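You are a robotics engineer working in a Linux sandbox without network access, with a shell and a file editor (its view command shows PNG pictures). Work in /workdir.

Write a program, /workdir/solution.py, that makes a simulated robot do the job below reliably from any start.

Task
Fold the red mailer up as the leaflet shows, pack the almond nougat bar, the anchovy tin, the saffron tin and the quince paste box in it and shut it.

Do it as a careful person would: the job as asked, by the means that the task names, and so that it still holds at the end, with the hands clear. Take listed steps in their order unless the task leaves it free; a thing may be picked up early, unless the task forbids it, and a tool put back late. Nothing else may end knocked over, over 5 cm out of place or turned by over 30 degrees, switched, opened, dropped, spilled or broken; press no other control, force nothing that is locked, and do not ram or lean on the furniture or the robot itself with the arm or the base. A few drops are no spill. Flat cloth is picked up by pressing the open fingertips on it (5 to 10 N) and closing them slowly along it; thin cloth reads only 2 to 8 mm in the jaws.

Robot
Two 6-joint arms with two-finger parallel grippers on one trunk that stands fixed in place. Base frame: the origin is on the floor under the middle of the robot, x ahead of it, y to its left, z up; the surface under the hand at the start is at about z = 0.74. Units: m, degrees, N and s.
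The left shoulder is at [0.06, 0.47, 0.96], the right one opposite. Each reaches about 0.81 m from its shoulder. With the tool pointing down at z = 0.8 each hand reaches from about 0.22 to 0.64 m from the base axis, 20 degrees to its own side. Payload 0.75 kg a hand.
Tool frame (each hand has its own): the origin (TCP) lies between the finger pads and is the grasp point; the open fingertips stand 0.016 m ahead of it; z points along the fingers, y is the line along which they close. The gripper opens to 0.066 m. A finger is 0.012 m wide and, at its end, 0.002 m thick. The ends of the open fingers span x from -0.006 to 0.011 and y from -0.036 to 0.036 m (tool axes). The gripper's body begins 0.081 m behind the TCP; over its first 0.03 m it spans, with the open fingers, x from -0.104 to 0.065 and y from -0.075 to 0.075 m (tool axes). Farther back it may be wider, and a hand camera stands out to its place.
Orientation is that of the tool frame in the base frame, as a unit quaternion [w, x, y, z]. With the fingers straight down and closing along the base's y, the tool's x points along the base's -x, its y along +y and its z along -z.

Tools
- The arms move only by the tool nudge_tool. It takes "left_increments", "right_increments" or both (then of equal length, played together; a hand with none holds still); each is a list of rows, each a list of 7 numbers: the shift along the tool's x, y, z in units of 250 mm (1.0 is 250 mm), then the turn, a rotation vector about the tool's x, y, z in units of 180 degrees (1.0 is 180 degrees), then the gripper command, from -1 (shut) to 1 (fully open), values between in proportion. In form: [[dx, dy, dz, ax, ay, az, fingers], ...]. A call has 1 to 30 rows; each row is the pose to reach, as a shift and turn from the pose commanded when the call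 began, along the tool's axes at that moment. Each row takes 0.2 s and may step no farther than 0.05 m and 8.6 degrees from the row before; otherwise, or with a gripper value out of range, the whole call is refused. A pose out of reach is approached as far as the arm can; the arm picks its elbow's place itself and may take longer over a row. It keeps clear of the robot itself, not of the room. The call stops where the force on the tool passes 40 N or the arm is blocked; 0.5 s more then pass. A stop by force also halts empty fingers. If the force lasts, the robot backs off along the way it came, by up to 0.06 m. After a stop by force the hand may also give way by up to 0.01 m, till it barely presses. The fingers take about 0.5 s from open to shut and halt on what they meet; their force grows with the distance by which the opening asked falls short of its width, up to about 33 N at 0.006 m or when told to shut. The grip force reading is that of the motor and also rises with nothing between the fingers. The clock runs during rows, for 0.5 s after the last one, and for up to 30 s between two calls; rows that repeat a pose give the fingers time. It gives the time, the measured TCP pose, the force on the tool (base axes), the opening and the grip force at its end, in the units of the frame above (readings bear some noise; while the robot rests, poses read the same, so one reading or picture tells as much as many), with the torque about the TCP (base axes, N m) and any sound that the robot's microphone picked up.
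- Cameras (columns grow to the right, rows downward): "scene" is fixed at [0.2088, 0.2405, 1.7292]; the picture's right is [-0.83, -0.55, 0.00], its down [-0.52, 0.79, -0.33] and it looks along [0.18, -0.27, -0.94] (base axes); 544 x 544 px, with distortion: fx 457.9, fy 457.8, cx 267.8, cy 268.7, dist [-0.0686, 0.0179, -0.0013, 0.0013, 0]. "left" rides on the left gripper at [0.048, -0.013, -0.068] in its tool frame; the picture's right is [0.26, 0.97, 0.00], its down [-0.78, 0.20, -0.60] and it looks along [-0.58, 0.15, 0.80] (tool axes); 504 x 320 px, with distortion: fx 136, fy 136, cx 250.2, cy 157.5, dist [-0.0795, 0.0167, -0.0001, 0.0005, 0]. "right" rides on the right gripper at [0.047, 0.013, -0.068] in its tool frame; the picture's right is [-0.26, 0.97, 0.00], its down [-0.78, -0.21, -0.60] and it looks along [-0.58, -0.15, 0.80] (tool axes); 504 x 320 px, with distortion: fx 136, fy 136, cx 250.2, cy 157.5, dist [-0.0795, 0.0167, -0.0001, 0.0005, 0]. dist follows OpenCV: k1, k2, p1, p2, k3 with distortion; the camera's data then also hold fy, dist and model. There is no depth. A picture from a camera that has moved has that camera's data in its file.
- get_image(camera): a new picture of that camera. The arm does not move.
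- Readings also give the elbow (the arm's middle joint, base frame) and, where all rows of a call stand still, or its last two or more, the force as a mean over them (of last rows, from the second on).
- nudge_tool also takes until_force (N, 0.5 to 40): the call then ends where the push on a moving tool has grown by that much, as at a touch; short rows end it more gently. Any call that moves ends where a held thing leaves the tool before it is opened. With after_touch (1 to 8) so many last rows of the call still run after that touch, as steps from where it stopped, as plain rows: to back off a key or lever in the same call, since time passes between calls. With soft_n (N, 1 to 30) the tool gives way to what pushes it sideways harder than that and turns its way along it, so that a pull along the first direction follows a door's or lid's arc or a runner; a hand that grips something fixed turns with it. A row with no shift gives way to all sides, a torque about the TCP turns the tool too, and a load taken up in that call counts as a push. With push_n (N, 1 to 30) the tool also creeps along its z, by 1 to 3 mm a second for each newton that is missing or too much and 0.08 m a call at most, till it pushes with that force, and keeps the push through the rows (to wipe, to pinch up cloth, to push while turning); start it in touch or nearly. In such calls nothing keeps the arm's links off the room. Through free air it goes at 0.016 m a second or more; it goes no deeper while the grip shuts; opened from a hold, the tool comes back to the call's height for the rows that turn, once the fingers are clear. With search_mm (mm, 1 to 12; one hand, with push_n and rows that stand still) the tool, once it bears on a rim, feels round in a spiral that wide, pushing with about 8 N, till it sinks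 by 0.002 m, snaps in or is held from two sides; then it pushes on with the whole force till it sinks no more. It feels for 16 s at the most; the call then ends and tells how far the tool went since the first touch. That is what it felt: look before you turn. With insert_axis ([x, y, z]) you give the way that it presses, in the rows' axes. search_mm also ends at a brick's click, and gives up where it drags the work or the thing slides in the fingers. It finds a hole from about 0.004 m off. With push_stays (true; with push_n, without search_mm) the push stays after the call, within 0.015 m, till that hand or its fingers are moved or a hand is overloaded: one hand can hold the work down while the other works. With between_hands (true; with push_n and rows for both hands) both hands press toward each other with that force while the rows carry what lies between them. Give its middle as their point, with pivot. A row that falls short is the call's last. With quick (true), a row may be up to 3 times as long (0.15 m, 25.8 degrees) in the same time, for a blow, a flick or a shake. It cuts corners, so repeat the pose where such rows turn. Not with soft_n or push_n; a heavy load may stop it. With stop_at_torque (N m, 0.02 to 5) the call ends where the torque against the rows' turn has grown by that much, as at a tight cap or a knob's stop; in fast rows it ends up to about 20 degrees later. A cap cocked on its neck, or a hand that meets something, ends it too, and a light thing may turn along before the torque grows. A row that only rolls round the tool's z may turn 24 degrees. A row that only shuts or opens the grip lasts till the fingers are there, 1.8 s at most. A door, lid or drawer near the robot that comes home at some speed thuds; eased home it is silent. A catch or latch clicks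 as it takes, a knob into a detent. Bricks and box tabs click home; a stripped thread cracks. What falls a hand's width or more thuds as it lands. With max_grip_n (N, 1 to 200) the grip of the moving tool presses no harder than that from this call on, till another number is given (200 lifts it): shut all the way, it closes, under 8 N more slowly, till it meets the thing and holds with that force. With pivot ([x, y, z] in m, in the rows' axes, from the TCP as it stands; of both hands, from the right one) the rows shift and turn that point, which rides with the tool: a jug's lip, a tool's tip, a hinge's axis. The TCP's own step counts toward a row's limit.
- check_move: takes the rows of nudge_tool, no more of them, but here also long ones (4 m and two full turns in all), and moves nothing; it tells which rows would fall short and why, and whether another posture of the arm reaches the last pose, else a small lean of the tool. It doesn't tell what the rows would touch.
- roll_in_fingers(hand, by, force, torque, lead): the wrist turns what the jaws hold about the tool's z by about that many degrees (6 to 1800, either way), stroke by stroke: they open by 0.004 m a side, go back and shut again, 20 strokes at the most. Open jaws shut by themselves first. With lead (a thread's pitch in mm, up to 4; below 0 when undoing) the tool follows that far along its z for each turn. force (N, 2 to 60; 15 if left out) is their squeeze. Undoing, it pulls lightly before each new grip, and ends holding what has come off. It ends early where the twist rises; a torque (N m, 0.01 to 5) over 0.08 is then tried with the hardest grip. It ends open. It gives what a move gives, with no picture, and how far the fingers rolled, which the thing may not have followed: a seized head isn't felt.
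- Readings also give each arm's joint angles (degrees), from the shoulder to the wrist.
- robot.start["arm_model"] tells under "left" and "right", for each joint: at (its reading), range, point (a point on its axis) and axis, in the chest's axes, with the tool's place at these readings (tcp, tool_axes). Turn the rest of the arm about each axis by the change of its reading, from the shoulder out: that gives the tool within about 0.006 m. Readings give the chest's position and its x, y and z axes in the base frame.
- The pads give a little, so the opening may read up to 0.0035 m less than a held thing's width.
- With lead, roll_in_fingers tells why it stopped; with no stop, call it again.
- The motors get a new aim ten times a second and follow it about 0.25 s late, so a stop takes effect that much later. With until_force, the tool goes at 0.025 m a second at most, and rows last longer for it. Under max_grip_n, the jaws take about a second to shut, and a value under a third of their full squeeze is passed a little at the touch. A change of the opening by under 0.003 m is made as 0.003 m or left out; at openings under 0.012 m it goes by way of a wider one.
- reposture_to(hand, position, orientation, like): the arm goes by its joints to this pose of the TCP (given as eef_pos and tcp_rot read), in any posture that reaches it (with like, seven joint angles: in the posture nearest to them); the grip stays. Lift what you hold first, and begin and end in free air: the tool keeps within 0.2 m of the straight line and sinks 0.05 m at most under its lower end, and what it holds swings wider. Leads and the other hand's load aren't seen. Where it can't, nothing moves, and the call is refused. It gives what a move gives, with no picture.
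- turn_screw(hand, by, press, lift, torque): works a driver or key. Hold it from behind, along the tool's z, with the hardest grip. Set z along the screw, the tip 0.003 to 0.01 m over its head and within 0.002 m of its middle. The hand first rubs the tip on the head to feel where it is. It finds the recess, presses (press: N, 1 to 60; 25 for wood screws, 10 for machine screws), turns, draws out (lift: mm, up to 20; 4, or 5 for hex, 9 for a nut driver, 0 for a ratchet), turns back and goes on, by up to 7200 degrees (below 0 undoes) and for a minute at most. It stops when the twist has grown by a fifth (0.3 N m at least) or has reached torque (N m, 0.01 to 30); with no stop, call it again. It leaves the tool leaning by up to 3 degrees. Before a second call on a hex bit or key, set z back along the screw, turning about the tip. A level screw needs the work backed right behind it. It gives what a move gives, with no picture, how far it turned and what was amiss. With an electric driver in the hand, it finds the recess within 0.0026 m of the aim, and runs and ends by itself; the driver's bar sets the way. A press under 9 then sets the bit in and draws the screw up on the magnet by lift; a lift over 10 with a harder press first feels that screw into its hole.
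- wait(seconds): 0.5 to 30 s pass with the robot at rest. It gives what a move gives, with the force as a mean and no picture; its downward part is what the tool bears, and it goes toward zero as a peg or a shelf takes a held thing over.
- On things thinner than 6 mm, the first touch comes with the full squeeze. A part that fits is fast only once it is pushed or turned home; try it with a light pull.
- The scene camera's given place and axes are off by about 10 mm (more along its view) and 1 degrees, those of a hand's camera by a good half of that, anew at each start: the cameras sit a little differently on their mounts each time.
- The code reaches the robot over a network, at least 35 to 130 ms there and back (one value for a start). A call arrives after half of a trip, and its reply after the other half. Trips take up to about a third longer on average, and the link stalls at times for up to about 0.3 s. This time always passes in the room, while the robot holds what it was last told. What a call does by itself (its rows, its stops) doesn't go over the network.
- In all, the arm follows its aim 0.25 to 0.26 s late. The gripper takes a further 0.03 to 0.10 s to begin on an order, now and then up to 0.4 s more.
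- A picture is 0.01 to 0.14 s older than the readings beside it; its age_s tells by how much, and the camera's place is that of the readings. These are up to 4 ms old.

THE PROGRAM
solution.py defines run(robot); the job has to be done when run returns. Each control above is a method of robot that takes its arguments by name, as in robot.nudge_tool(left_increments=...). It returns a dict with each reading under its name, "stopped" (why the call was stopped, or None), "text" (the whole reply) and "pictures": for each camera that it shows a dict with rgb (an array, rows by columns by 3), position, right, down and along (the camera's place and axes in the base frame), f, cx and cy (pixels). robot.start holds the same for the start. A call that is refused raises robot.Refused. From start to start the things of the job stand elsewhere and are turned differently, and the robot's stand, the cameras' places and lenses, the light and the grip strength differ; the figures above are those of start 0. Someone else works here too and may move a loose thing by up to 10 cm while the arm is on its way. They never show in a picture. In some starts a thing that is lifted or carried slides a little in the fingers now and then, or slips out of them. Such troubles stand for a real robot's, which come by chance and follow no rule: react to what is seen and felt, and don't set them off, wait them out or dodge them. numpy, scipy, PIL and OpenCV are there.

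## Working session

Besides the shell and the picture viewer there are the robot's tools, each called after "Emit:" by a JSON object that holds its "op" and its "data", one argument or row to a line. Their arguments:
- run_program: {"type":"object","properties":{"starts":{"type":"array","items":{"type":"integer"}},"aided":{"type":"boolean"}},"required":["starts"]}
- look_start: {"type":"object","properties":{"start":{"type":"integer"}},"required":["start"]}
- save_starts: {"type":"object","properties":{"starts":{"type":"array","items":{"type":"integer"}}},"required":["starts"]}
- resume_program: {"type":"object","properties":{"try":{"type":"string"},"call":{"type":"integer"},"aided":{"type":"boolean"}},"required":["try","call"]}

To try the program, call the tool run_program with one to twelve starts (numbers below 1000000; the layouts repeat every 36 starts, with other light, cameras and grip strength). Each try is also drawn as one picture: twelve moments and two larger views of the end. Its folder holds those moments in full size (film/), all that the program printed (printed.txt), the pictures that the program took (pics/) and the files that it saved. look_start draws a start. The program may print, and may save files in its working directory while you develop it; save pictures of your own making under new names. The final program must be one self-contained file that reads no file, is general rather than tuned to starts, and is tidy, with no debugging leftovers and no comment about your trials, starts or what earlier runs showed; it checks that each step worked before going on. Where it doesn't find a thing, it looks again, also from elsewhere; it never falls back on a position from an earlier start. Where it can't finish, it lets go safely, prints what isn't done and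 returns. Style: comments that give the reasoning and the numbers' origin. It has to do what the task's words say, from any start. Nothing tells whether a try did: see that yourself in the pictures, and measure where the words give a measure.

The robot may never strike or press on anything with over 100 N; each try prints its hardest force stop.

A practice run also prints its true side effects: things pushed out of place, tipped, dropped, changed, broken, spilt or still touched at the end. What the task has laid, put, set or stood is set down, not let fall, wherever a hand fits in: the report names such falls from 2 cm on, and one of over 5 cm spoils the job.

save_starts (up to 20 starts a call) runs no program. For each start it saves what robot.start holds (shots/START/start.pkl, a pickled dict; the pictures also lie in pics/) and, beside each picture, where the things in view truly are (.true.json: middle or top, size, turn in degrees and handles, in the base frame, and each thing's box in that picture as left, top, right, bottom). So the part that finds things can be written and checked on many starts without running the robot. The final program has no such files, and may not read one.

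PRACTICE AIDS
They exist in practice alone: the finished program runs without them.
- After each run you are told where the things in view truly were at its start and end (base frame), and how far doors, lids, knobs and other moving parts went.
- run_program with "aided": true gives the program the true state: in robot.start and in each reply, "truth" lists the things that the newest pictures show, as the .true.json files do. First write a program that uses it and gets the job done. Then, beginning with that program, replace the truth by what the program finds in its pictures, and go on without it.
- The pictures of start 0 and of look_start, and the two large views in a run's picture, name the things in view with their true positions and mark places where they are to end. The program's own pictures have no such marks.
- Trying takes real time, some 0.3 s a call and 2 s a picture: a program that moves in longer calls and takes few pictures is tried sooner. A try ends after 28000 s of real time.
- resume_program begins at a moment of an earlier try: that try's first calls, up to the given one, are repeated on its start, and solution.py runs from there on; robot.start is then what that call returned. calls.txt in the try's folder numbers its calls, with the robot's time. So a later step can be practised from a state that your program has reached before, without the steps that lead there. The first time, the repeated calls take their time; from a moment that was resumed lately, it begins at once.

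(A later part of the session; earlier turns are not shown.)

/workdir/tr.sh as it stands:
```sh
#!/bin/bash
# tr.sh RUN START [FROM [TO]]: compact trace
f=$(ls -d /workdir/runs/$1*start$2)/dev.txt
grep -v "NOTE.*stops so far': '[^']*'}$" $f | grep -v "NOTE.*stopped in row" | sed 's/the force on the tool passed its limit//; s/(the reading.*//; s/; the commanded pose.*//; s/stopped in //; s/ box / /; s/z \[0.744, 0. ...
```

```bash
cd /workdir && sed -i 's/| grep -v "NOTE.\*stopped in row"/| grep -v "NOTE.*stopped in row\\|^snap\\|left the tool"/' tr.sh && for s in 42; do echo == $s; ./tr.sh 045 $s 44 | grep -v "hold_down\|peel\| drag 0"; done; for s in 46 38 45; do echo == $s; ./tr.sh 045 $s 110 | grep -v "hold_down\|peel\| drag 0\|fold_in"; done; grep calibrated runs/045*/dev.txt
```

```text
== 42
 >49 lift_ear back 
  #61 lift_ear 0.290 0.252 10 err 5 5 0 ag 0.84 
#61 raise_wall back t=119
 >61 lift_ear back 
  #73 lift_ear 0.290 0.251 10 err 4 6 1 ag 0.85 LBE 28/28
 >73 fold_wall back [0.42, 0.278, -17.0] 
  #91 survey 0.420 0.268 -15 err 2 5 0 ag 0.91 back 86/87, LBE 4/4
#91 raise_wall front t=203
 >97 lift_ear front 
  #110 lift_ear 0.418 0.266 -15 err 2 7 1 ag 0.80 LFE 28/28
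 >110 fold_wall front [0.41, 0.278, -5.0] 
  FAILED 111 Refused('it found no way there; nothing moved') ['raise_wall:1641', 'fold_wall:1133', 'travel:267', 'take_over:230', 'call:67', '_answer:53']
#111 recover t=242
  #120 survey 0.417 0.265 -15 err 2 6 1 ag 0.93 
#120 raise_wall front t=262
 >126 fold_wall front [0.41, 0.278, -5.0] 
  #144 survey 0.414 0.273 -3 err 3 5 1 ag 0.84 front 87/88, back 81/81, LFE 4/2
#144 fold_in left back ear t=335
  #162 survey 0.411 0.273 -2 err 3 5 0 ag 0.80 RFE -10/-3
#162 fold_in left front ear t=373
  #174 survey 0.413 0.273 -3 err 2 5 1 ag 0.81 LFE 92/93, RFE -10/-3
#174 lock_side left t=400
 >174 lift_flap left 
  #187 lift_flap 0.413 0.273 -3 err 2 7 1 ag 0.78 LR 9/4, RFE -10/-3
#187 lock_side left t=423
 >187 lift_flap left 
  #199 lift_flap 0.413 0.273 -3 err 2 7 1 ag 0.77 RFE -10/-3
 >199 raise_flap left 
  #207 survey 0.413 0.273 -3 err 2 4 1 ag 0.76 LO 45/28, LR -1/25, RFE -10/-3
#207 lock_side left t=462
 >207 raise_flap left 
  #215 survey 0.413 0.273 -3 err 2 4 1 ag 0.79 LO 50/49, LR 2/7, RFE -10/-3
 >215 roll_flap left 
  #241 survey 0.418 0.272 -4 err 3 4 1 ag 0.75 LFE 90/93, LO 90/89, LR 78/43, RFE -10/-3
#241 lock_side left t=538
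 >241 roll_flap left 
  NOTE 250 {'heard': 'click, click'}
  #255 survey 0.421 0.270 -5 err 3 4 1 ag 0.62 LR 80/84, RFE -10/-3
#255 fold_in right back ear t=569
 >255 drag [0.415, 0.278, -14.127] [0.415, 0.278, -182.0] [0.415, 0.183, -182.0] 
  #271 survey 0.417 0.179 -182 err 2 6 0 ag 0.55 front 89/90, RFE -10/-3
  #289 survey 0.420 0.181 -183 err 1 6 -0 ag 0.74 back 91/90
#289 fold_in right front ear t=648
  #301 survey 0.413 0.181 -181 err 2 6 1 ag 0.77 
#301 lock_side right t=675
 >301 lift_flap right 
  #314 lift_flap 0.413 0.181 -181 err 3 6 0 ag 0.83 LBE 90/90, RR 17/8
 >314 raise_flap right 
  #322 survey 0.413 0.182 -181 err 3 4 1 ag 0.75 RR 19/22, RI 3/5
 >322 roll_flap right 
  NOTE 336 {'heard': 'click, click'}
  #340 survey 0.414 0.184 -182 err 2 6 1 ag 0.74 RBE 90/90, RR 80/81
#340 fold_in right wing t=756
  #353 survey 0.416 0.183 -182 err 2 5 0 ag 0.77 RW 81/82
#353 fold_in left wing t=786
 >353 drag [0.415, 0.183, -171.688] [0.415, 0.183, -5.0] [0.35, 0.16, -5.0] 
  #370 survey 0.346 0.154 -6 err 4 4 1 ag 0.64 
  #388 survey 0.322 0.172 9 TILT 2 err 3 5 1 ag 0.71 
  #394 survey 0.322 0.172 9 err 4 5 1 ag 0.75 
#394 fold_in left wing t=878
 >394 drag [0.35, 0.16, -5.0] 
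  #406 survey 0.344 0.159 -5 err 4 4 1 ag 0.62 
  #424 survey 0.318 0.177 10 err 4 5 1 ag 0.71 
  #430 survey 0.318 0.177 10 err 4 5 1 ag 0.80 
#430 fold_in left wing t=948
 >430 drag [0.35, 0.16, -5.0] 
  #442 survey 0.343 0.157 -5 err 4 4 1 ag 0.60 
  #460 survey 0.319 0.175 10 TILT 1 err 5 5 1 ag 0.72 lid 2/6
  #466 survey 0.319 0.175 10 err 5 5 1 ag 0.79 
#466 fold_in left wing t=1017
 >466 drag [0.35, 0.16, -5.0] 
  #478 survey 0.344 0.159 -5 err 4 5 1 ag 0.60 
  #496 survey 0.320 0.176 10 TILT 1 err 3 4 -0 ag 0.74 
  #502 survey 0.319 0.176 10 err 4 4 0 ag 0.76 
#502 fold_in left wing t=1087
 >502 drag [0.35, 0.16, -5.0] 
  #514 survey 0.343 0.156 -5 err 4 5 1 ag 0.67 
  #532 survey 0.320 0.172 8 TILT 1 err 3 5 1 ag 0.74 
#532 fold_in left wing t=1147
 >532 drag [0.35, 0.16, -5.0] 
  #547 survey 0.343 0.156 -5 err 4 4 0 ag 0.66 
  #565 survey 0.321 0.174 9 TILT 2 err 3 4 1 ag 0.72 
#565 finish t=1215
RESULT ['folding the left wing in'] t 1236.2
real 4851 cpu 124
== 46
  #116 survey 0.420 0.258 -2 err -2 3 0 ag 0.89 front 87/87, back 82/82, LFE 4/3
  #134 survey 0.419 0.257 -2 err -1 4 1 ag 0.81 
  #146 survey 0.421 0.257 -2 err -1 3 -0 ag 0.86 LFE 92/91
#146 lock_side left t=348
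 >146 lift_flap left 
  #159 lift_flap 0.420 0.257 -2 err -2 5 0 ag 0.60 LO 6/1, LR 1/8
#159 lock_side left t=372
 >159 lift_flap left 
  #171 lift_flap 0.420 0.257 -2 err -1 5 0 ag 0.61 
 >171 raise_flap left 
  #179 survey 0.420 0.257 -2 err -1 2 0 ag 0.79 LO 45/37, LR -1/11
 >179 roll_flap left 
  STOP 182 row 12 (left hand):  at 45 N 
  FAILED 182 Failed('row 12 (left hand):  at 45 N 
#182 recover t=420
  #190 survey 0.430 0.251 -4 err -1 2 0 ag 0.81 back 84/84, LO 47/42, LR 8/7, LI -15/-2
#190 lock_side left t=434
 >190 drag [0.412, 0.256, -4.0] 
  #201 survey 0.419 0.257 -5 err -2 1 1 ag 0.79 back 83/82, LR 8/-1, LI -15/-2
 >207 roll_flap left 
  STOP 210 row 14 (left hand):  at 40 N 
  FAILED 210 Failed('row 14 (left hand):  at 40 N 
#210 recover t=472
  #218 survey 0.428 0.249 -7 err -0 2 1 ag 0.70 LO 49/51, LR 3/0, LI 3/2
#218 lock_side left t=486
 >224 roll_flap left 
  #248 survey 0.428 0.249 -7 err -2 2 1 ag 0.68 LR 3/50, LI 3/63
#248 finish t=545
RESULT ['locking the left side'] t 565.7
real 2226 cpu 52
== 38
  #117 survey 0.413 0.181 0 err 8 -1 -0 ag 0.86 front 86/86, back 80/81, LFE 4/3
  #135 survey 0.409 0.180 1 err 8 -0 -0 ag 0.85 
  #147 survey 0.414 0.180 -1 err 8 -0 0 ag 0.82 LFE 94/93
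#147 lock_side left t=349
 >147 lift_flap left 
  #160 lift_flap 0.413 0.180 0 err 8 1 -0 ag 0.59 LO 6/3, LR 1/7
 >160 raise_flap left 
  #168 survey 0.414 0.180 -1 err 8 -1 0 ag 0.74 LO 46/28, LR -5/24
#168 lock_side left t=392
 >168 raise_flap left 
  #176 survey 0.414 0.180 -1 err 8 -3 0 ag 0.72 LO 51/47, LR 2/9
 >176 roll_flap left 
  #200 survey 0.415 0.179 -1 err 7 -1 0 ag 0.68 LFE 89/94, LR 39/44, LI 67/58
#200 lock_side left t=468
 >200 roll_flap left 
  STOP 203 row 17 (left hand):  at 42 N 
  FAILED 203 Failed('row 17 (left hand):  at 42 N 
#203 recover t=479
  #211 survey 0.416 0.178 -1 err 7 0 -0 ag 0.75 back 84/83, LFE 81/94, LBE 92/93, LO 45/45, LR 45/45, LI 59/59
#211 lock_side left t=493
 >217 roll_flap left 
  STOP 220 row 17 (left hand):  at 43 N 
  FAILED 220 Failed('row 17 (left hand):  at 43 N 
#220 recover t=514
  #228 survey 0.419 0.178 -2 err 7 -1 0 ag 0.78 front 84/87, LFE 82/93, LO 51/49
#228 finish t=529
RESULT ['locking the left side'] t 538.6
real 2175 cpu 48
== 45
  #116 survey 0.421 0.182 2 err 3 -1 -0 ag 0.90 front 86/87, back 80/80, LFE 4/2
  #134 survey 0.416 0.180 3 err 4 -1 0 ag 0.86 
 >134 drag [0.412, 0.17, -4.0] 
  #149 survey 0.409 0.172 -4 err 4 -2 0 ag 0.88 back 82/82
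  #167 survey 0.410 0.172 -4 err 5 -1 0 ag 0.86 LFE 92/89
#167 lock_side left t=381
 >167 lift_flap left 
  #180 lift_flap 0.410 0.171 -4 err 5 -1 0 ag 0.71 LO 6/5
#180 lock_side left t=404
 >180 lift_flap left 
  #192 lift_flap 0.410 0.171 -4 err 5 1 1 ag 0.68 
 >192 raise_flap left 
  #200 survey 0.410 0.171 -4 err 4 -2 0 ag 0.80 LR -2/12
 >200 roll_flap left 
  #224 survey 0.422 0.167 -7 err 4 -4 0 ag 0.68 LFE 90/93, LR 37/43, LI 70/59
#224 lock_side left t=496
 >233 roll_flap left 
  #257 survey 0.425 0.164 -8 err 6 -4 0 ag 0.64 LFE 92/93, LR 40/49, LI 70/63
#257 lock_side left t=561
 >257 drag [0.412, 0.17, -4.0] 
  #271 survey 0.410 0.171 -5 err 4 -3 1 ag 0.84 front 86/88, back 80/80, LO 35/34, LR 39/45, LI 70/61
 >277 raise_flap left 
  #285 survey 0.410 0.171 -5 err 4 -3 1 ag 0.72 LI 70/14
#285 lock_side left t=621
 >285 raise_flap left 
  #293 survey 0.410 0.171 -5 err 3 -3 1 ag 0.73 LI 70/15
#293 lock_side left t=646
 >293 raise_flap left 
  #301 survey 0.410 0.171 -5 err 3 -3 1 ag 0.72 LI 70/18
#301 finish t=669
RESULT ['locking the left side'] t 688.5
real 2715 cpu 71
runs/045_start36/dev.txt:  calibrated (14, np.float64(0.55))
runs/045_start38/dev.txt:  calibrated (15, np.float64(0.81))
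runs/045_start41/dev.txt:  calibrated (14, np.float64(0.31))
runs/045_start42/dev.txt:  calibrated (15, np.float64(0.5))
runs/045_start43/dev.txt:  calibrated (15, np.float64(0.38))
runs/045_start45/dev.txt:  calibrated (15, np.float64(0.54))
runs/045_start46/dev.txt:  calibrated (15, np.float64(0.77))
runs/045_start49/dev.txt:  calibrated (15, np.float64(0.46))
```

```bash
cd /workdir; ls; wc -l p/*.py
```

```text
dry.py
dryall.sh
exp
mk.py
p
pics
pv.py
runs
shots
solution.py
src
start0
tr.sh
v
    8 p/00_head.py
   67 p/10_math.py
  135 p/20_arm.py
  117 p/30_move.py
  150 p/40_mailer.py
  195 p/50_view.py
  110 p/55_items.py
  152 p/60_watch.py
  394 p/70_fold.py
  249 p/80_pack.py
  177 p/90_job.py
 1754 total
```

```bash
cd /workdir; cat p/70_fold.py
```

```text
# ---------------------------------------------------------------- folding
# The board's creases keep about 0.6 of a bend beyond 12 degrees, so a panel that is to stay
# square has to be bent nearly double.

OPEN = 0.066
SIDES = {"left": 1, "right": -1}
WALLS = {"back": 1, "front": -1}
RIM_HEIGHT = 60.6   # mm: top of a finished side wall


def pad(side, opening=OPEN):
    """The end of one finger's pad, in tool axes."""
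    return TIP + Y * side * opening / 2


def jaws(opening):
    """The gripper command for an opening (m)."""
    return float(np.clip(2 * opening / OPEN - 1, -1, 1))


class Folder(Watcher):
    """The single moves that fold the mailer. Each ends with a look at what it has done."""

    def __init__(self, robot):
        super().__init__(robot)
        self.holding = None     # the place at which the right hand presses the mailer down
        self.locked = set()     # the sides whose tabs are home

    def at(self, place, R, point, fingers=None):
        """Way point that puts the tool's `point` at `place` (mm), with both place and R in mailer axes."""
        R = self.mailer.axes @ R
        return self.mailer.point(*place) - R @ point, R, fingers

    def felt(self, arm, point):
        """Where the tool's `point` is, in mailer axes (mm)."""
        p, R = self.where(arm)
        return self.mailer.axes.T @ (p + R @ point - self.mailer.point(0, 0, 0)) / MM

    def check_clamp(self, panel):
        """Jaws shut on the board read 1.8 mm, empty ones 0."""
        if not 0.0007 < self.reply["left_grip_width"] < 0.005:
            raise Failed(f"the {panel} isn't between the fingers")

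    def survey(self, folds=None, moved=0.005, otherwise=()):
        """Look at the mailer from the left, without turning the wrist over; again if it is found elsewhere."""
        arm, flipped = self.left, self.left.aim[4] < 0
        for again in range(3):
            before = self.mailer.place.copy()
            middle = self.mailer.point(0, 0, 0).clip(vec(0.36, -0.1, 0), vec(0.44, 0.3, 1)) + Z * 0.03 * again
            if flipped:
                p, R = middle + vec(-0.02, 0.23, 0.15), tool_frame(vec(0.1, -1.2, -1), -X)
            else:
                p, R = middle + vec(-0.03, 0.18, 0.16), tool_frame(vec(0.1, -0.5, -1), X)
            self.travel({arm: (p, R, 1)}, flipped)
            self.look([arm, None], folds, moved, otherwise, anywhere=True)
            if self.agreement > 0.5 and np.linalg.norm((self.mailer.place - before)[:2]) < 0.03:
                return
            self.let_up()
            moved = 0.015
        if self.agreement < 0.4:
            raise Failed("the mailer wasn't found")

    def press(self, arm, p, R, force):
        """Bring the fingertips down on what lies at this pose, and press with this force."""
        self.go({arm: [(p + Z * 0.012, R, None)]}, hold=0)
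        self.go({arm: [(p + Z * 0.001, R, None), (*arm.pressing(p, R, force * Z / 2), None), (*arm.pressing(p, R, force), None)]},
                step=0.004)

    def hold_down(self):
        """Press the right fingertips on the flap or rim next to them, so that the mailer can't slide or turn."""
        if self.holding is not None and np.abs((self.mailer.place - self.holding) / vec(0.012, 0.012, 6)).max() < 1:
            return
        self.let_up()
        arm, side = self.right, "right" if cosd(self.mailer.place[2]) > 0 else "left"
        s = SIDES[side]
        out = self.mailer.axes @ Y * s
        if side in self.locked:
            # The hand keeps away from the lid, and its wide side is turned outward to leave room for
            # the other hand. The rim is right over the floor's edge, so the push is a little inward.
            spot, roll, least, opening, force = vec(-26, s * 96, RIM_HEIGHT), -1, 25, 0.042, -14 * Z - 3 * out
        else:
            spot, roll, least, opening, force = vec(0, s * 185, CARD / MM), 1, 5, OPEN, -14 * Z
        for tilt in range(least, 56, 5):
            pose = lambda: self.at(spot, tool_frame(-Y * s * sind(tilt) - Z * cosd(tilt), X * s * roll), TIP + X * 0.003 * roll)[:2]
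            if all(arm.within_reach(pose()[0] + Z * height, pose()[1]) for height in (-0.015, 0.05)):
                break
        p, R = pose()
        self.travel({arm: (p + Z * 0.08 + out * 0.03, R, jaws(opening))})
        self.go({arm: [(p + Z * 0.035 + out * 0.01, R, None)]}, hold=0)
        self.look([arm, None], moved=0.003)
        self.holding = self.mailer.place.copy()
        self.press(arm, *pose(), force)

    def let_up(self):
        if self.holding is not None:
            arm, self.holding = self.right, None
            p, R = self.where(arm)
            self.go({arm: [(p + Z * 0.008, R, None)]}, step=0.006, hold=0)
            self.go({arm: [(p + Z * 0.07 - R[:, 2] * 0.06, R, None)]}, hold=0)
            self.park(arm)

    def drag(self, *places):
        """Slide the mailer through these places: by its front wall, or, while that lies flat,
        with the open fingertips pressed on its floor."""
        arm, wall, turn = self.left, self.mailer.folds["front"] > 60, places[-1][2] - self.mailer.place[2]
        self.let_up()

        def pose(place, roll):
            mailer = Mailer(*place)
            R = mailer.axes @ (tool_frame(-Z + X * 0.03, X * roll) if wall else tool_frame(-Z, Y * roll))
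            return mailer.point(*((-60, 0, 36) if wall else (25, 0, CARD / MM))) - R @ TIP, R

        # Of the two ways to hold the hand, take the one that keeps the wrist's roll in its range.
        roll = min((1, -1), key=lambda roll: 9 if (q := arm.posture(*pose(self.mailer.place, roll))) is None
                   else abs(q[5] + np.radians(turn) / 2))
        over = lambda: self.mailer.point(-62 if wall else 15, 0, 146)
        self.travel({arm: (over() + vec(0, 0.24, 0.04), pose(self.mailer.place, roll)[1], 0.2 if wall else 1)})
        self.go({arm: [(over(), None, None)]})
        self.look([arm])
        p, R = pose(self.mailer.place, roll)
        path = []
        for start, end in zip((self.mailer.place, *places), places):
            count = 4 + int(max(np.linalg.norm((end - start)[:2]) / 0.012, abs(end[2] - start[2]) / 4.5))
            path += [pose(start + (end - start) * part, roll) for part in np.sin(np.linspace(0, np.pi / 2, count)) ** 2]
        self.go({arm: [(p + Z * 0.05, R, None)]}, hold=0)
        if wall:
            self.go({arm: [(p, R, None), (p, R, -0.3), (p, R, -0.7), (p, R, -1)]}, hold=2)
            self.check_clamp("front wall")
            self.go({arm: [(*step, None) for step in path]}, hold=2)
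        else:
            self.press(arm, p, R, -Z * 8)
            self.go({arm: [(*arm.pressing(*step, -Z * 8), None) for step in path]}, hold=2)
        self.mailer.place = places[-1].copy()
        p, R = self.where(arm)
        self.go({arm: [(p, R, -0.7), (p, R, -0.3)] if wall else [(p + Z * 0.008, R, None)]}, step=0.006, hold=1)
        self.go({arm: [(p + Z * 0.05, R, None), (over(), R, None), (over() + vec(0, 0.2, 0.03), R, None)]}, hold=0)
        self.survey(moved=0.015)

    def peel(self, edge, inward, radius, force=5):
        """Lift a flat flap by 60 degrees: push a fingertip against its cut edge, and carry that up by friction."""
        arm, R, point = self.left, tool_frame(inward * sind(18) - Z * cosd(18), -inward), pad(1)
        at = lambda ahead, z: self.at(edge + inward * ahead + Z * z, R, point, 1)
        height = lambda: self.felt(arm, point)[2]
        self.travel({arm: at(-50, 140)})
        self.go({arm: [at(-15, 50)]})
        self.look([arm])
        # The edge is only 2.6 mm high, so the table is felt for first, and then met again lightly:
        # a fingertip that presses on it sticks.
        self.go({arm: [at(-5, 14)]}, hold=0)
        self.go({arm: [at(-4, 6), at(-4, -0.8)]}, step=0.005)
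        table = height()
        self.go({arm: [at(-4, 10)]}, hold=0)
        self.go({arm: [at(-4, table + 2.5)]}, step=0.004)
        low = 2 * table + 2.9 - height()
        self.go({arm: [at(-4, low)]}, step=0.002)
        # Pushing with the waist joint alone leaves the height as it is.
        way = unit(np.cross(Z, at(0, 0)[0] - arm.shoulder))
        way *= np.sign(way @ self.mailer.axes @ inward)
        pushing = lambda ahead, z, push: (*arm.pressing(*at(ahead, z)[:2], push, point), 1)
        for _ in range(3):
            self.go({arm: [pushing(-4, low, way * (force + 1))]}, step=0.003)
            if (self.felt(arm, point) - edge) @ inward > -1.2:
                break
            low += 0.4
        self.go({arm: [pushing(radius * (1 - cosd(a)), table + radius * sind(a), force * (way * cosd(a) - Z * sind(a) / 2))
                       for a in range(4, 61, 4)]}, step=0.003, hold=0)
        return R

    def lift_ear(self, wall):
        """Bend a flat wall's left ear up, so that the fingers can get under it."""
        arm, ear, x = self.left, f"left {wall} ear", WALLS[wall] * 80
        R = self.peel(vec(x, 149.7, 0), -Y, 55)
        self.go({arm: [self.at(vec(x, 158, 60), R, pad(1)), self.at(vec(x, 165, 75), R, pad(1))]}, step=0.015)
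        self.mailer.folds[ear] = 25
        self.look([arm], {ear: 15}, otherwise=[{ear: 2}])

    def fold_wall(self, wall, place):
        """Clamp a wall's raised left ear and turn the wall over, while the table bears the floor.

        Once the wall stands, the mailer is carried along to `place`."""
        arm, ear, k = self.left, f"left {wall} ear", WALLS[wall]
        start, grip = self.mailer.place.copy(), tool_frame(-Y * cosd(20) - X * k * sind(20), -Z * k)
        first = self.mailer.folds[wall] if self.mailer.folds[wall] > 10 else 0

        def holding(angle, fingers=-1.0, carried=1.0):
            # The ear's own crease is bent so that the gripper's body stays off the table.
            bend = np.interp(angle, (0, 30, 60, 90, 120, 135, 152), (52, 48, 30, 5, -3, -18, -30))
            mailer = self.mailer.copy(**{wall: angle, ear: bend})
            mailer.place = start + (place - start) * carried
            p, R = mailer.on_panel(ear, (k * 92, 112, -1.3 * (fingers > -1)), grip)
            return p - R @ pad(k, OPEN * (1 + fingers) / 2) + Z * 0.003 * sind(angle) ** 2, R, fingers

        p, R, _ = holding(first, 0.3, 0)
        out = self.mailer.axes @ Y
        under = 0.005 * (R[:, 1] * k if first else -Z)
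        self.go({arm: [(arm.pose(arm.aim)[0] + out * 0.05 + Z * (0.1 if arm.pose(arm.aim)[0][2] < TABLE + 0.12 else 0), None, None)]}, hold=0)
        self.travel({arm: (p + out * 0.09 + Z * 0.13, holding(max(first, 15), 0.3, 0)[1], 0.3)}, flipped=True)
        self.go({arm: [(p + out * 0.055 + under, R, None)]}, hold=0)
        self.go({arm: [(p + out * 0.02 + under, R, None), (p, R, None)]}, step=0.012, hold=0)
        self.go({arm: [holding(first, fingers, 0) for fingers in (0, -0.3, -0.6, -0.9, -1)]}, hold=2)
        self.check_clamp(ear)
        self.let_up()
        angles = np.linspace(first, 120, 13)[1:]
        self.go({arm: [holding(a, carried=np.clip((i - 3) / 5, 0, 1)) for i, a in enumerate(angles)]}, hold=0)
        self.mailer.place = place.copy()
        self.go({arm: [holding(135), holding(152)]})
        self.reply = self.robot.wait(seconds=25)    # a crease that is held goes on setting
        self.go({arm: [holding(a) for a in (135, 120, 100, 90)]}, hold=0)
        p, R, _ = holding(85)
        self.go({arm: [(p, R, -0.8), (p, R, -0.4), (p - R[:, 2] * 0.05 + Z * 0.02, R, None)]}, step=0.015, hold=0)
        self.mailer.folds.update({wall: 83, ear: 3})
        self.survey({wall: 8, ear: 10, f"right {wall} ear": 8}, 0.015, [{wall: angle, ear: 20} for angle in (60, 35, 5)])

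    def crease(self, panel):
        """Fold an ear or a wing from the side: sweep it round with one fingertip, then pinch it to its wall.

        The fingertip starts low and far from the crease, or it would push the wall over instead."""
        arm, (wall, (_, y), (_, s), _) = self.left, PANELS[panel]
        k = WALLS.get(wall, 1)
        # Where on the blank the fingertips are (mm) and how far the hand dips, at the sweep's start
        # and end: as low as the table and the other panels leave room for.
        heights, dips, radius = {"back": ((87, 98), (27, 20), 42), "front": ((81, 87), (32, 28), 42),
                                 "lid": ((152, 160), (15, 15), 34)}[wall]
        # A wall is left a little beyond upright; the lid stays as it is.
        rest, give = (87, 1) if wall in WALLS else (self.mailer.folds[wall], 0)
        finger = -s * k     # with the gripper's wide side up, this one is nearer to the box's middle

        def at(out, inside, opening, force=np.zeros(3), lean=0.0):
            height, dip = (np.interp(-out, (-20, 10), ends) for ends in (heights, dips))
            grip = tool_frame(-Y * s * cosd(dip) - X * k * sind(dip), -Z * s * k)
            p, R = self.mailer.copy(**{wall: rest + give * lean}).on_panel(wall, (k * height, y + s * out, inside), grip)
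            point = pad(finger, opening * MM)
            return *arm.pressing(p - R @ point, R, R @ grip.T @ force, point), jaws(opening * MM)

        def around(angle, gap, force=0.0, lean=0.0):
            r = np.interp(angle, (80, 140), (radius, 24))
            out, inside = r * cosd(angle) + 2 * sind(angle), r * sind(angle) - 2 * cosd(angle)
            return at(out, inside, max(inside, radius * (angle < 91)) + gap, force * vec(0, -s * sind(angle), max(0, cosd(angle))), lean)

        # The finger's back is a wedge of 25 degrees, so it has to start that much behind the panel.
        behind = min(self.mailer.folds[panel] - 35, 30)
        outside = at(75, radius * sind(behind) - 3, 20)
        p, R, _ = outside
        self.travel({arm: (p + Z * 0.06 - R[:, 2] * 0.03, R, jaws(0.02))}, flipped=True)
        self.go({arm: [outside, at(radius + 4, radius * sind(behind) - 3, 20)]}, step=0.02, hold=0)
        self.go({arm: [around(a, 12, 2.5 * np.clip(a / 60, 0, 1)) for a in np.linspace(behind + 10, 90, 9)]}, hold=0)
        # From here on the other finger backs the wall.
        self.go({arm: [around(a, 4, 3) for a in (100, 110, 120, 130, 140)] + [around(150, -4, lean=6)]}, hold=2)
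        self.reply = self.robot.wait(seconds=2)
        # It stays there while the jaws open, so that the wall is left as upright as its crease allows.
        self.go({arm: [around(a, 0, lean=8) for a in (140, 125, 110, 95)]}, step=0.015)
        self.go({arm: [at(0, radius, radius + 10), at(25, radius, radius + 10), at(75, radius, radius + 10)]}, step=0.015)
        self.mailer.folds[panel] = 90
        self.survey({panel: 12, wall: 5 if give else 8}, otherwise=[{panel: angle} for angle in (62, 35, 5)])

    def on_flap(self, side, x, outer, curl, depth, R, point, fingers):
        """Way point with the tool's `point` on the back of the inner wall, `depth` mm in from its edge.

        `curl` is the sum of the two creases along the rim."""
        rim = np.interp(curl, (0, 130, 160, 175, 180), (0, 97, 92, 68, 68))
        mailer = self.mailer.copy(**{side + " outer": outer, side + " rim": rim, side + " inner": curl - rim})
        p = mailer.on_panel(side + " inner", (x, SIDES[side] * (218.7 - depth), -1.3), R)[0]
        return p - self.mailer.axes @ R @ point, self.mailer.axes @ R, fingers

    @staticmethod
    def flap(side, *values):
        """Values for the three creases of a side flap."""
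        return {f"{side} {name}": value for name, value in zip(("outer", "rim", "inner"), values)}

    def lift_flap(self, side):
        """Bend the end of a flat side flap up, so that a finger can get under it."""
        arm, s = self.left, SIDES[side]
        R = self.peel(vec(-31, s * 222.8, 0), -Y * s, 64)
        self.go({arm: [self.at(vec(-31, s * 203, 66), R, pad(1)), self.at(vec(-31, s * 235, 75), R, pad(1))]}, step=0.015)
        self.mailer.folds.update(self.flap(side, 2, 18, 5))
        self.look([arm], self.flap(side, 6, 12, 6), otherwise=[self.flap(side, 0, 1, 0)])

    def raise_flap(self, side):
        """Slide one finger's pad under the flap like a ramp, and stand the outer wall up."""
        arm, s = self.left, SIDES[side]
        R = tool_frame(-Y * s * sind(50) - Z * cosd(50), Y * s)
        low = lambda y, z: self.at(vec(-20, s * y, z), R, pad(1), 1)
        # The fingertip works its way out toward the edge: the other way, friction would jam the flap.
        on = lambda outer: self.on_flap(side, -20, outer, 36 + outer / 10, 42 - outer / 7, R, pad(1), 1)
        self.travel({arm: low(250, 75)})
        self.go({arm: [low(240, 30), low(232, 7)]}, step=0.02, hold=0)
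        self.go({arm: [low(185, 7), *map(on, range(0, 91, 10))]}, step=0.012, hold=8)
        self.go({arm: [on(75), on(60), on(45), low(195, 70), low(215, 120)]}, step=0.02, hold=0)
        self.mailer.folds.update(self.flap(side, 47, 20, 5))
        self.survey(self.flap(side, 10, 8, 6), otherwise=[self.flap(side, 2, 25, 12), self.flap(side, 25, 30, 10)])

    def roll_flap(self, side):
        """Push the standing flap over the ears with one fingertip, then pinch its tabs home."""
        arm, s, folds = self.left, SIDES[side], self.mailer.folds
        R, out = tool_frame(-Z, -Y), self.mailer.axes @ Y * s

        def at(outer, curl, opening=66, depth=5, off=np.zeros(3)):
            pose = lambda turn: self.on_flap(side, -16, outer, curl, depth, about(Z, turn) @ R, pad(s, opening * MM), jaws(opening * MM))
            # On the first side the wrist is near the end of its roll; the hand is turned to stay 14 degrees short of it.
            ahead = self.mailer.axes.T @ (pose(0)[0] + off - arm.shoulder)
            p, turned, fingers = pose(max(0, np.degrees(np.arctan2(ahead[1], ahead[0])) + 14) if s > 0 else 0)
            return p + off, turned, fingers

        outer, curl = folds[side + " outer"], folds[side + " rim"] + folds[side + " inner"]
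        self.travel({arm: at(outer, curl, depth=15, off=out * 0.035 + Z * 0.06)})
        self.go({arm: [at(outer, curl, depth=15, off=out * 0.025)]}, hold=0)
        self.heard = ""
        self.go({arm: [at(outer + 8, curl + 15, depth=15), at(62, 75, depth=12), at(75, 88, depth=8), at(86, 102),
                       at(90, 115), at(90, 130, 64)]}, step=0.012, hold=0)
        self.go({arm: [at(90, 140, 52), at(90, 150, 40), at(90, 158, 31), at(90, 168, 20), at(90, 180, 0)]}, step=0.008, hold=5)
        # The tabs now ride on the floor. Squeezed, the wall can't sink, so the grip is eased
        # while the fingers stroke it down.
        p, turned = self.where(arm)
        for _ in range(4):
            self.go({arm: [(p, turned, jaws(0.0088))]}, hold=9)
            self.go({arm: [(p - Z * 0.005, turned, None)]}, step=0.002, hold=3)
            if "click" in self.heard:
                break
            self.go({arm: [(p - Z * 0.005, turned, jaws(0.0125))]}, hold=3)
            self.go({arm: [(p, turned, None)]}, step=0.003)
        self.go({arm: [(p, turned, -0.5), (p, turned, -0.2), (p + Z * 0.07, turned, None), at(90, 180, 26, off=Z * 0.12 + out * 0.05)]},
                step=0.02)
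        # A flap whose tabs aren't home springs back to about half of each bend.
        home, sprung = self.flap(side, 90, 80, 99.5), self.flap(side, 50, 45, 60)
        folds.update(home if "click" in self.heard else sprung)
        self.survey(self.flap(side, 8, 10, 10), otherwise=[home, sprung, self.flap(side, 50, 30, 20)])
        folds = self.mailer.folds
        if folds[side + " outer"] > 78 and folds[side + " rim"] + folds[side + " inner"] > 150:
            home.update({name: 90 for wall in WALLS for name in (wall, f"{side} {wall} ear")})
            folds.update(home)
            self.fixed.update(home)
            self.locked.add(side)

    def open_lid(self):
        """Clamp the tuck flap from its side and bend it in, while the lid is laid back out of the hands' way."""
        arm = self.left
        angles = lambda: vec(self.mailer.folds["lid"], self.mailer.folds["tuck"])

        def at(lid, tuck, fingers=-1.0, radius=22, y=20):
            p, R = self.mailer.copy(lid=lid, tuck=tuck).on_panel("tuck", (231.6 + radius, y, 0), tool_frame(-X, -Z))
            return p - R @ TIP, R, fingers

        self.travel({arm: at(*angles(), 0.3, 40, 220)})
        self.go({arm: [at(*angles(), 0.3, 40, 130)]})
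        self.look([arm], {"lid": 6, "tuck": 6})
        start = angles()
        self.go({arm: [at(*start, 0.3, 30, 90)] + [at(*start, fingers) for fingers in (0.3, -0.1, -0.4, -0.7, -1)]}, step=0.02, hold=2)
        self.check_clamp("tuck flap")
        self.go({arm: [at(*start + (vec(-90, 138) - start) * part) for part in np.linspace(0.1, 1, 10)]}, step=0.015)
        self.reply = self.robot.wait(seconds=8)
        self.go({arm: [at(-75, 120), at(-60, 100), at(-47, 82), at(-47, 82, -0.6), at(-47, 82, -0.2), at(-47, 82, -0.2, 70),
                       at(-47, 82, -0.2, 80, 150)]}, step=0.02, hold=0)
        self.mailer.folds.update(lid=-50, tuck=82)
        self.survey({"lid": 12, "tuck": 15}, otherwise=[{"lid": -25, "tuck": 45}, {"lid": 0, "tuck": 5}])

    def shut_lid(self):
        """Bring the lid over with the front fingertip on the tuck flap, and steer that in behind the front wall.

        Halfway the other fingertip meets the lid, so that the two pushes all but cancel; it then presses the lid home."""
        arm, lid, tuck = self.left, self.mailer.folds["lid"], self.mailer.folds["tuck"]

        def at(panel, flat, lid, tuck, tilt, opening, force=np.zeros(3), off=0):
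            # Far back the hand also leans to the left, for its reach.
            R = self.mailer.axes @ about(X, np.interp(lid, (-50, 20), (-28, 0))) @ tool_frame(X * sind(tilt) - Z * cosd(tilt), X)
            p = self.mailer.copy(lid=lid, tuck=tuck).on_panel(panel, (flat, 10, -1.3 - off), R)[0]
            point = pad(-1 if panel == "tuck" else 1, opening * MM)
            return *arm.pressing(p - R @ point, R, self.mailer.axes @ force, point), jaws(opening * MM)

        def steer(lid, tuck, pushing=1, off=0):
            # The force that the two creases call for, at about 0.35 N m a radian each.
            force = vec(np.interp(lid, (-45, 0, 40, 70), (-1.5, -0.5, 1.5, 2.5)), 0, np.interp(lid, (-45, 0), (-2, -4.5)))
            return at("tuck", 261.6, lid, tuck, np.interp(lid, (10, 42, 75), (0, -8, 25)), 44, force * pushing, off)

        def onward(*steps):
            return [steer(*step) for step in steps if step[0] > lid + 10]

        on_lid = lambda lid, tilt, opening, force, off=0: at("lid", 184, lid, 0, tilt, opening, -Z * force, off)
        if lid < 5:
            self.hold_down()
        p, R, fingers = steer(lid, tuck, 0, 12)
        self.travel({arm: (p + Z * 0.02 + Y * 0.16, R, fingers)})
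        self.go({arm: [(p + Z * 0.012 + Y * 0.05, R, None), (p, R, None)]}, step=0.025)
        self.go({arm: [steer(lid + 2, tuck + 6), steer(lid + 10, max(95, tuck + 8)), *onward((-15, 100), (0, 102), (12, 102))]}, step=0.008)
        self.let_up()   # the right wing is about to pass the holding fingers
        # The tuck flap's edge clears the front wall from 102 degrees on.
        self.go({arm: onward((28, 102), (42, 106), (50, 109), (58, 111)) + [steer(lid, 112) for lid in (63, 68, 73)]}, step=0.008)
        self.go({arm: [on_lid(74, 22, 54, 5), on_lid(76, 14, 66, 5), on_lid(83, 6, 66, 6), on_lid(90, -3, 66, 7)]}, step=0.004)
        self.go({arm: [on_lid(90, -3, 66, 14)]}, step=0.004, hold=3)
        self.go({arm: [on_lid(90, -3, 66, 0, 3), on_lid(90, -3, 66, 0, 25)]}, step=0.006, hold=0)
        self.go({arm: [on_lid(90, -3, 66, 0, 120)]}, step=0.02, hold=0)
        self.mailer.folds.update(lid=90, tuck=90)
        self.survey({"lid": 6, "tuck": 6}, 0.012, [{"lid": angle, "tuck": 85} for angle in (70, 45, 20, -5, -30)])
```

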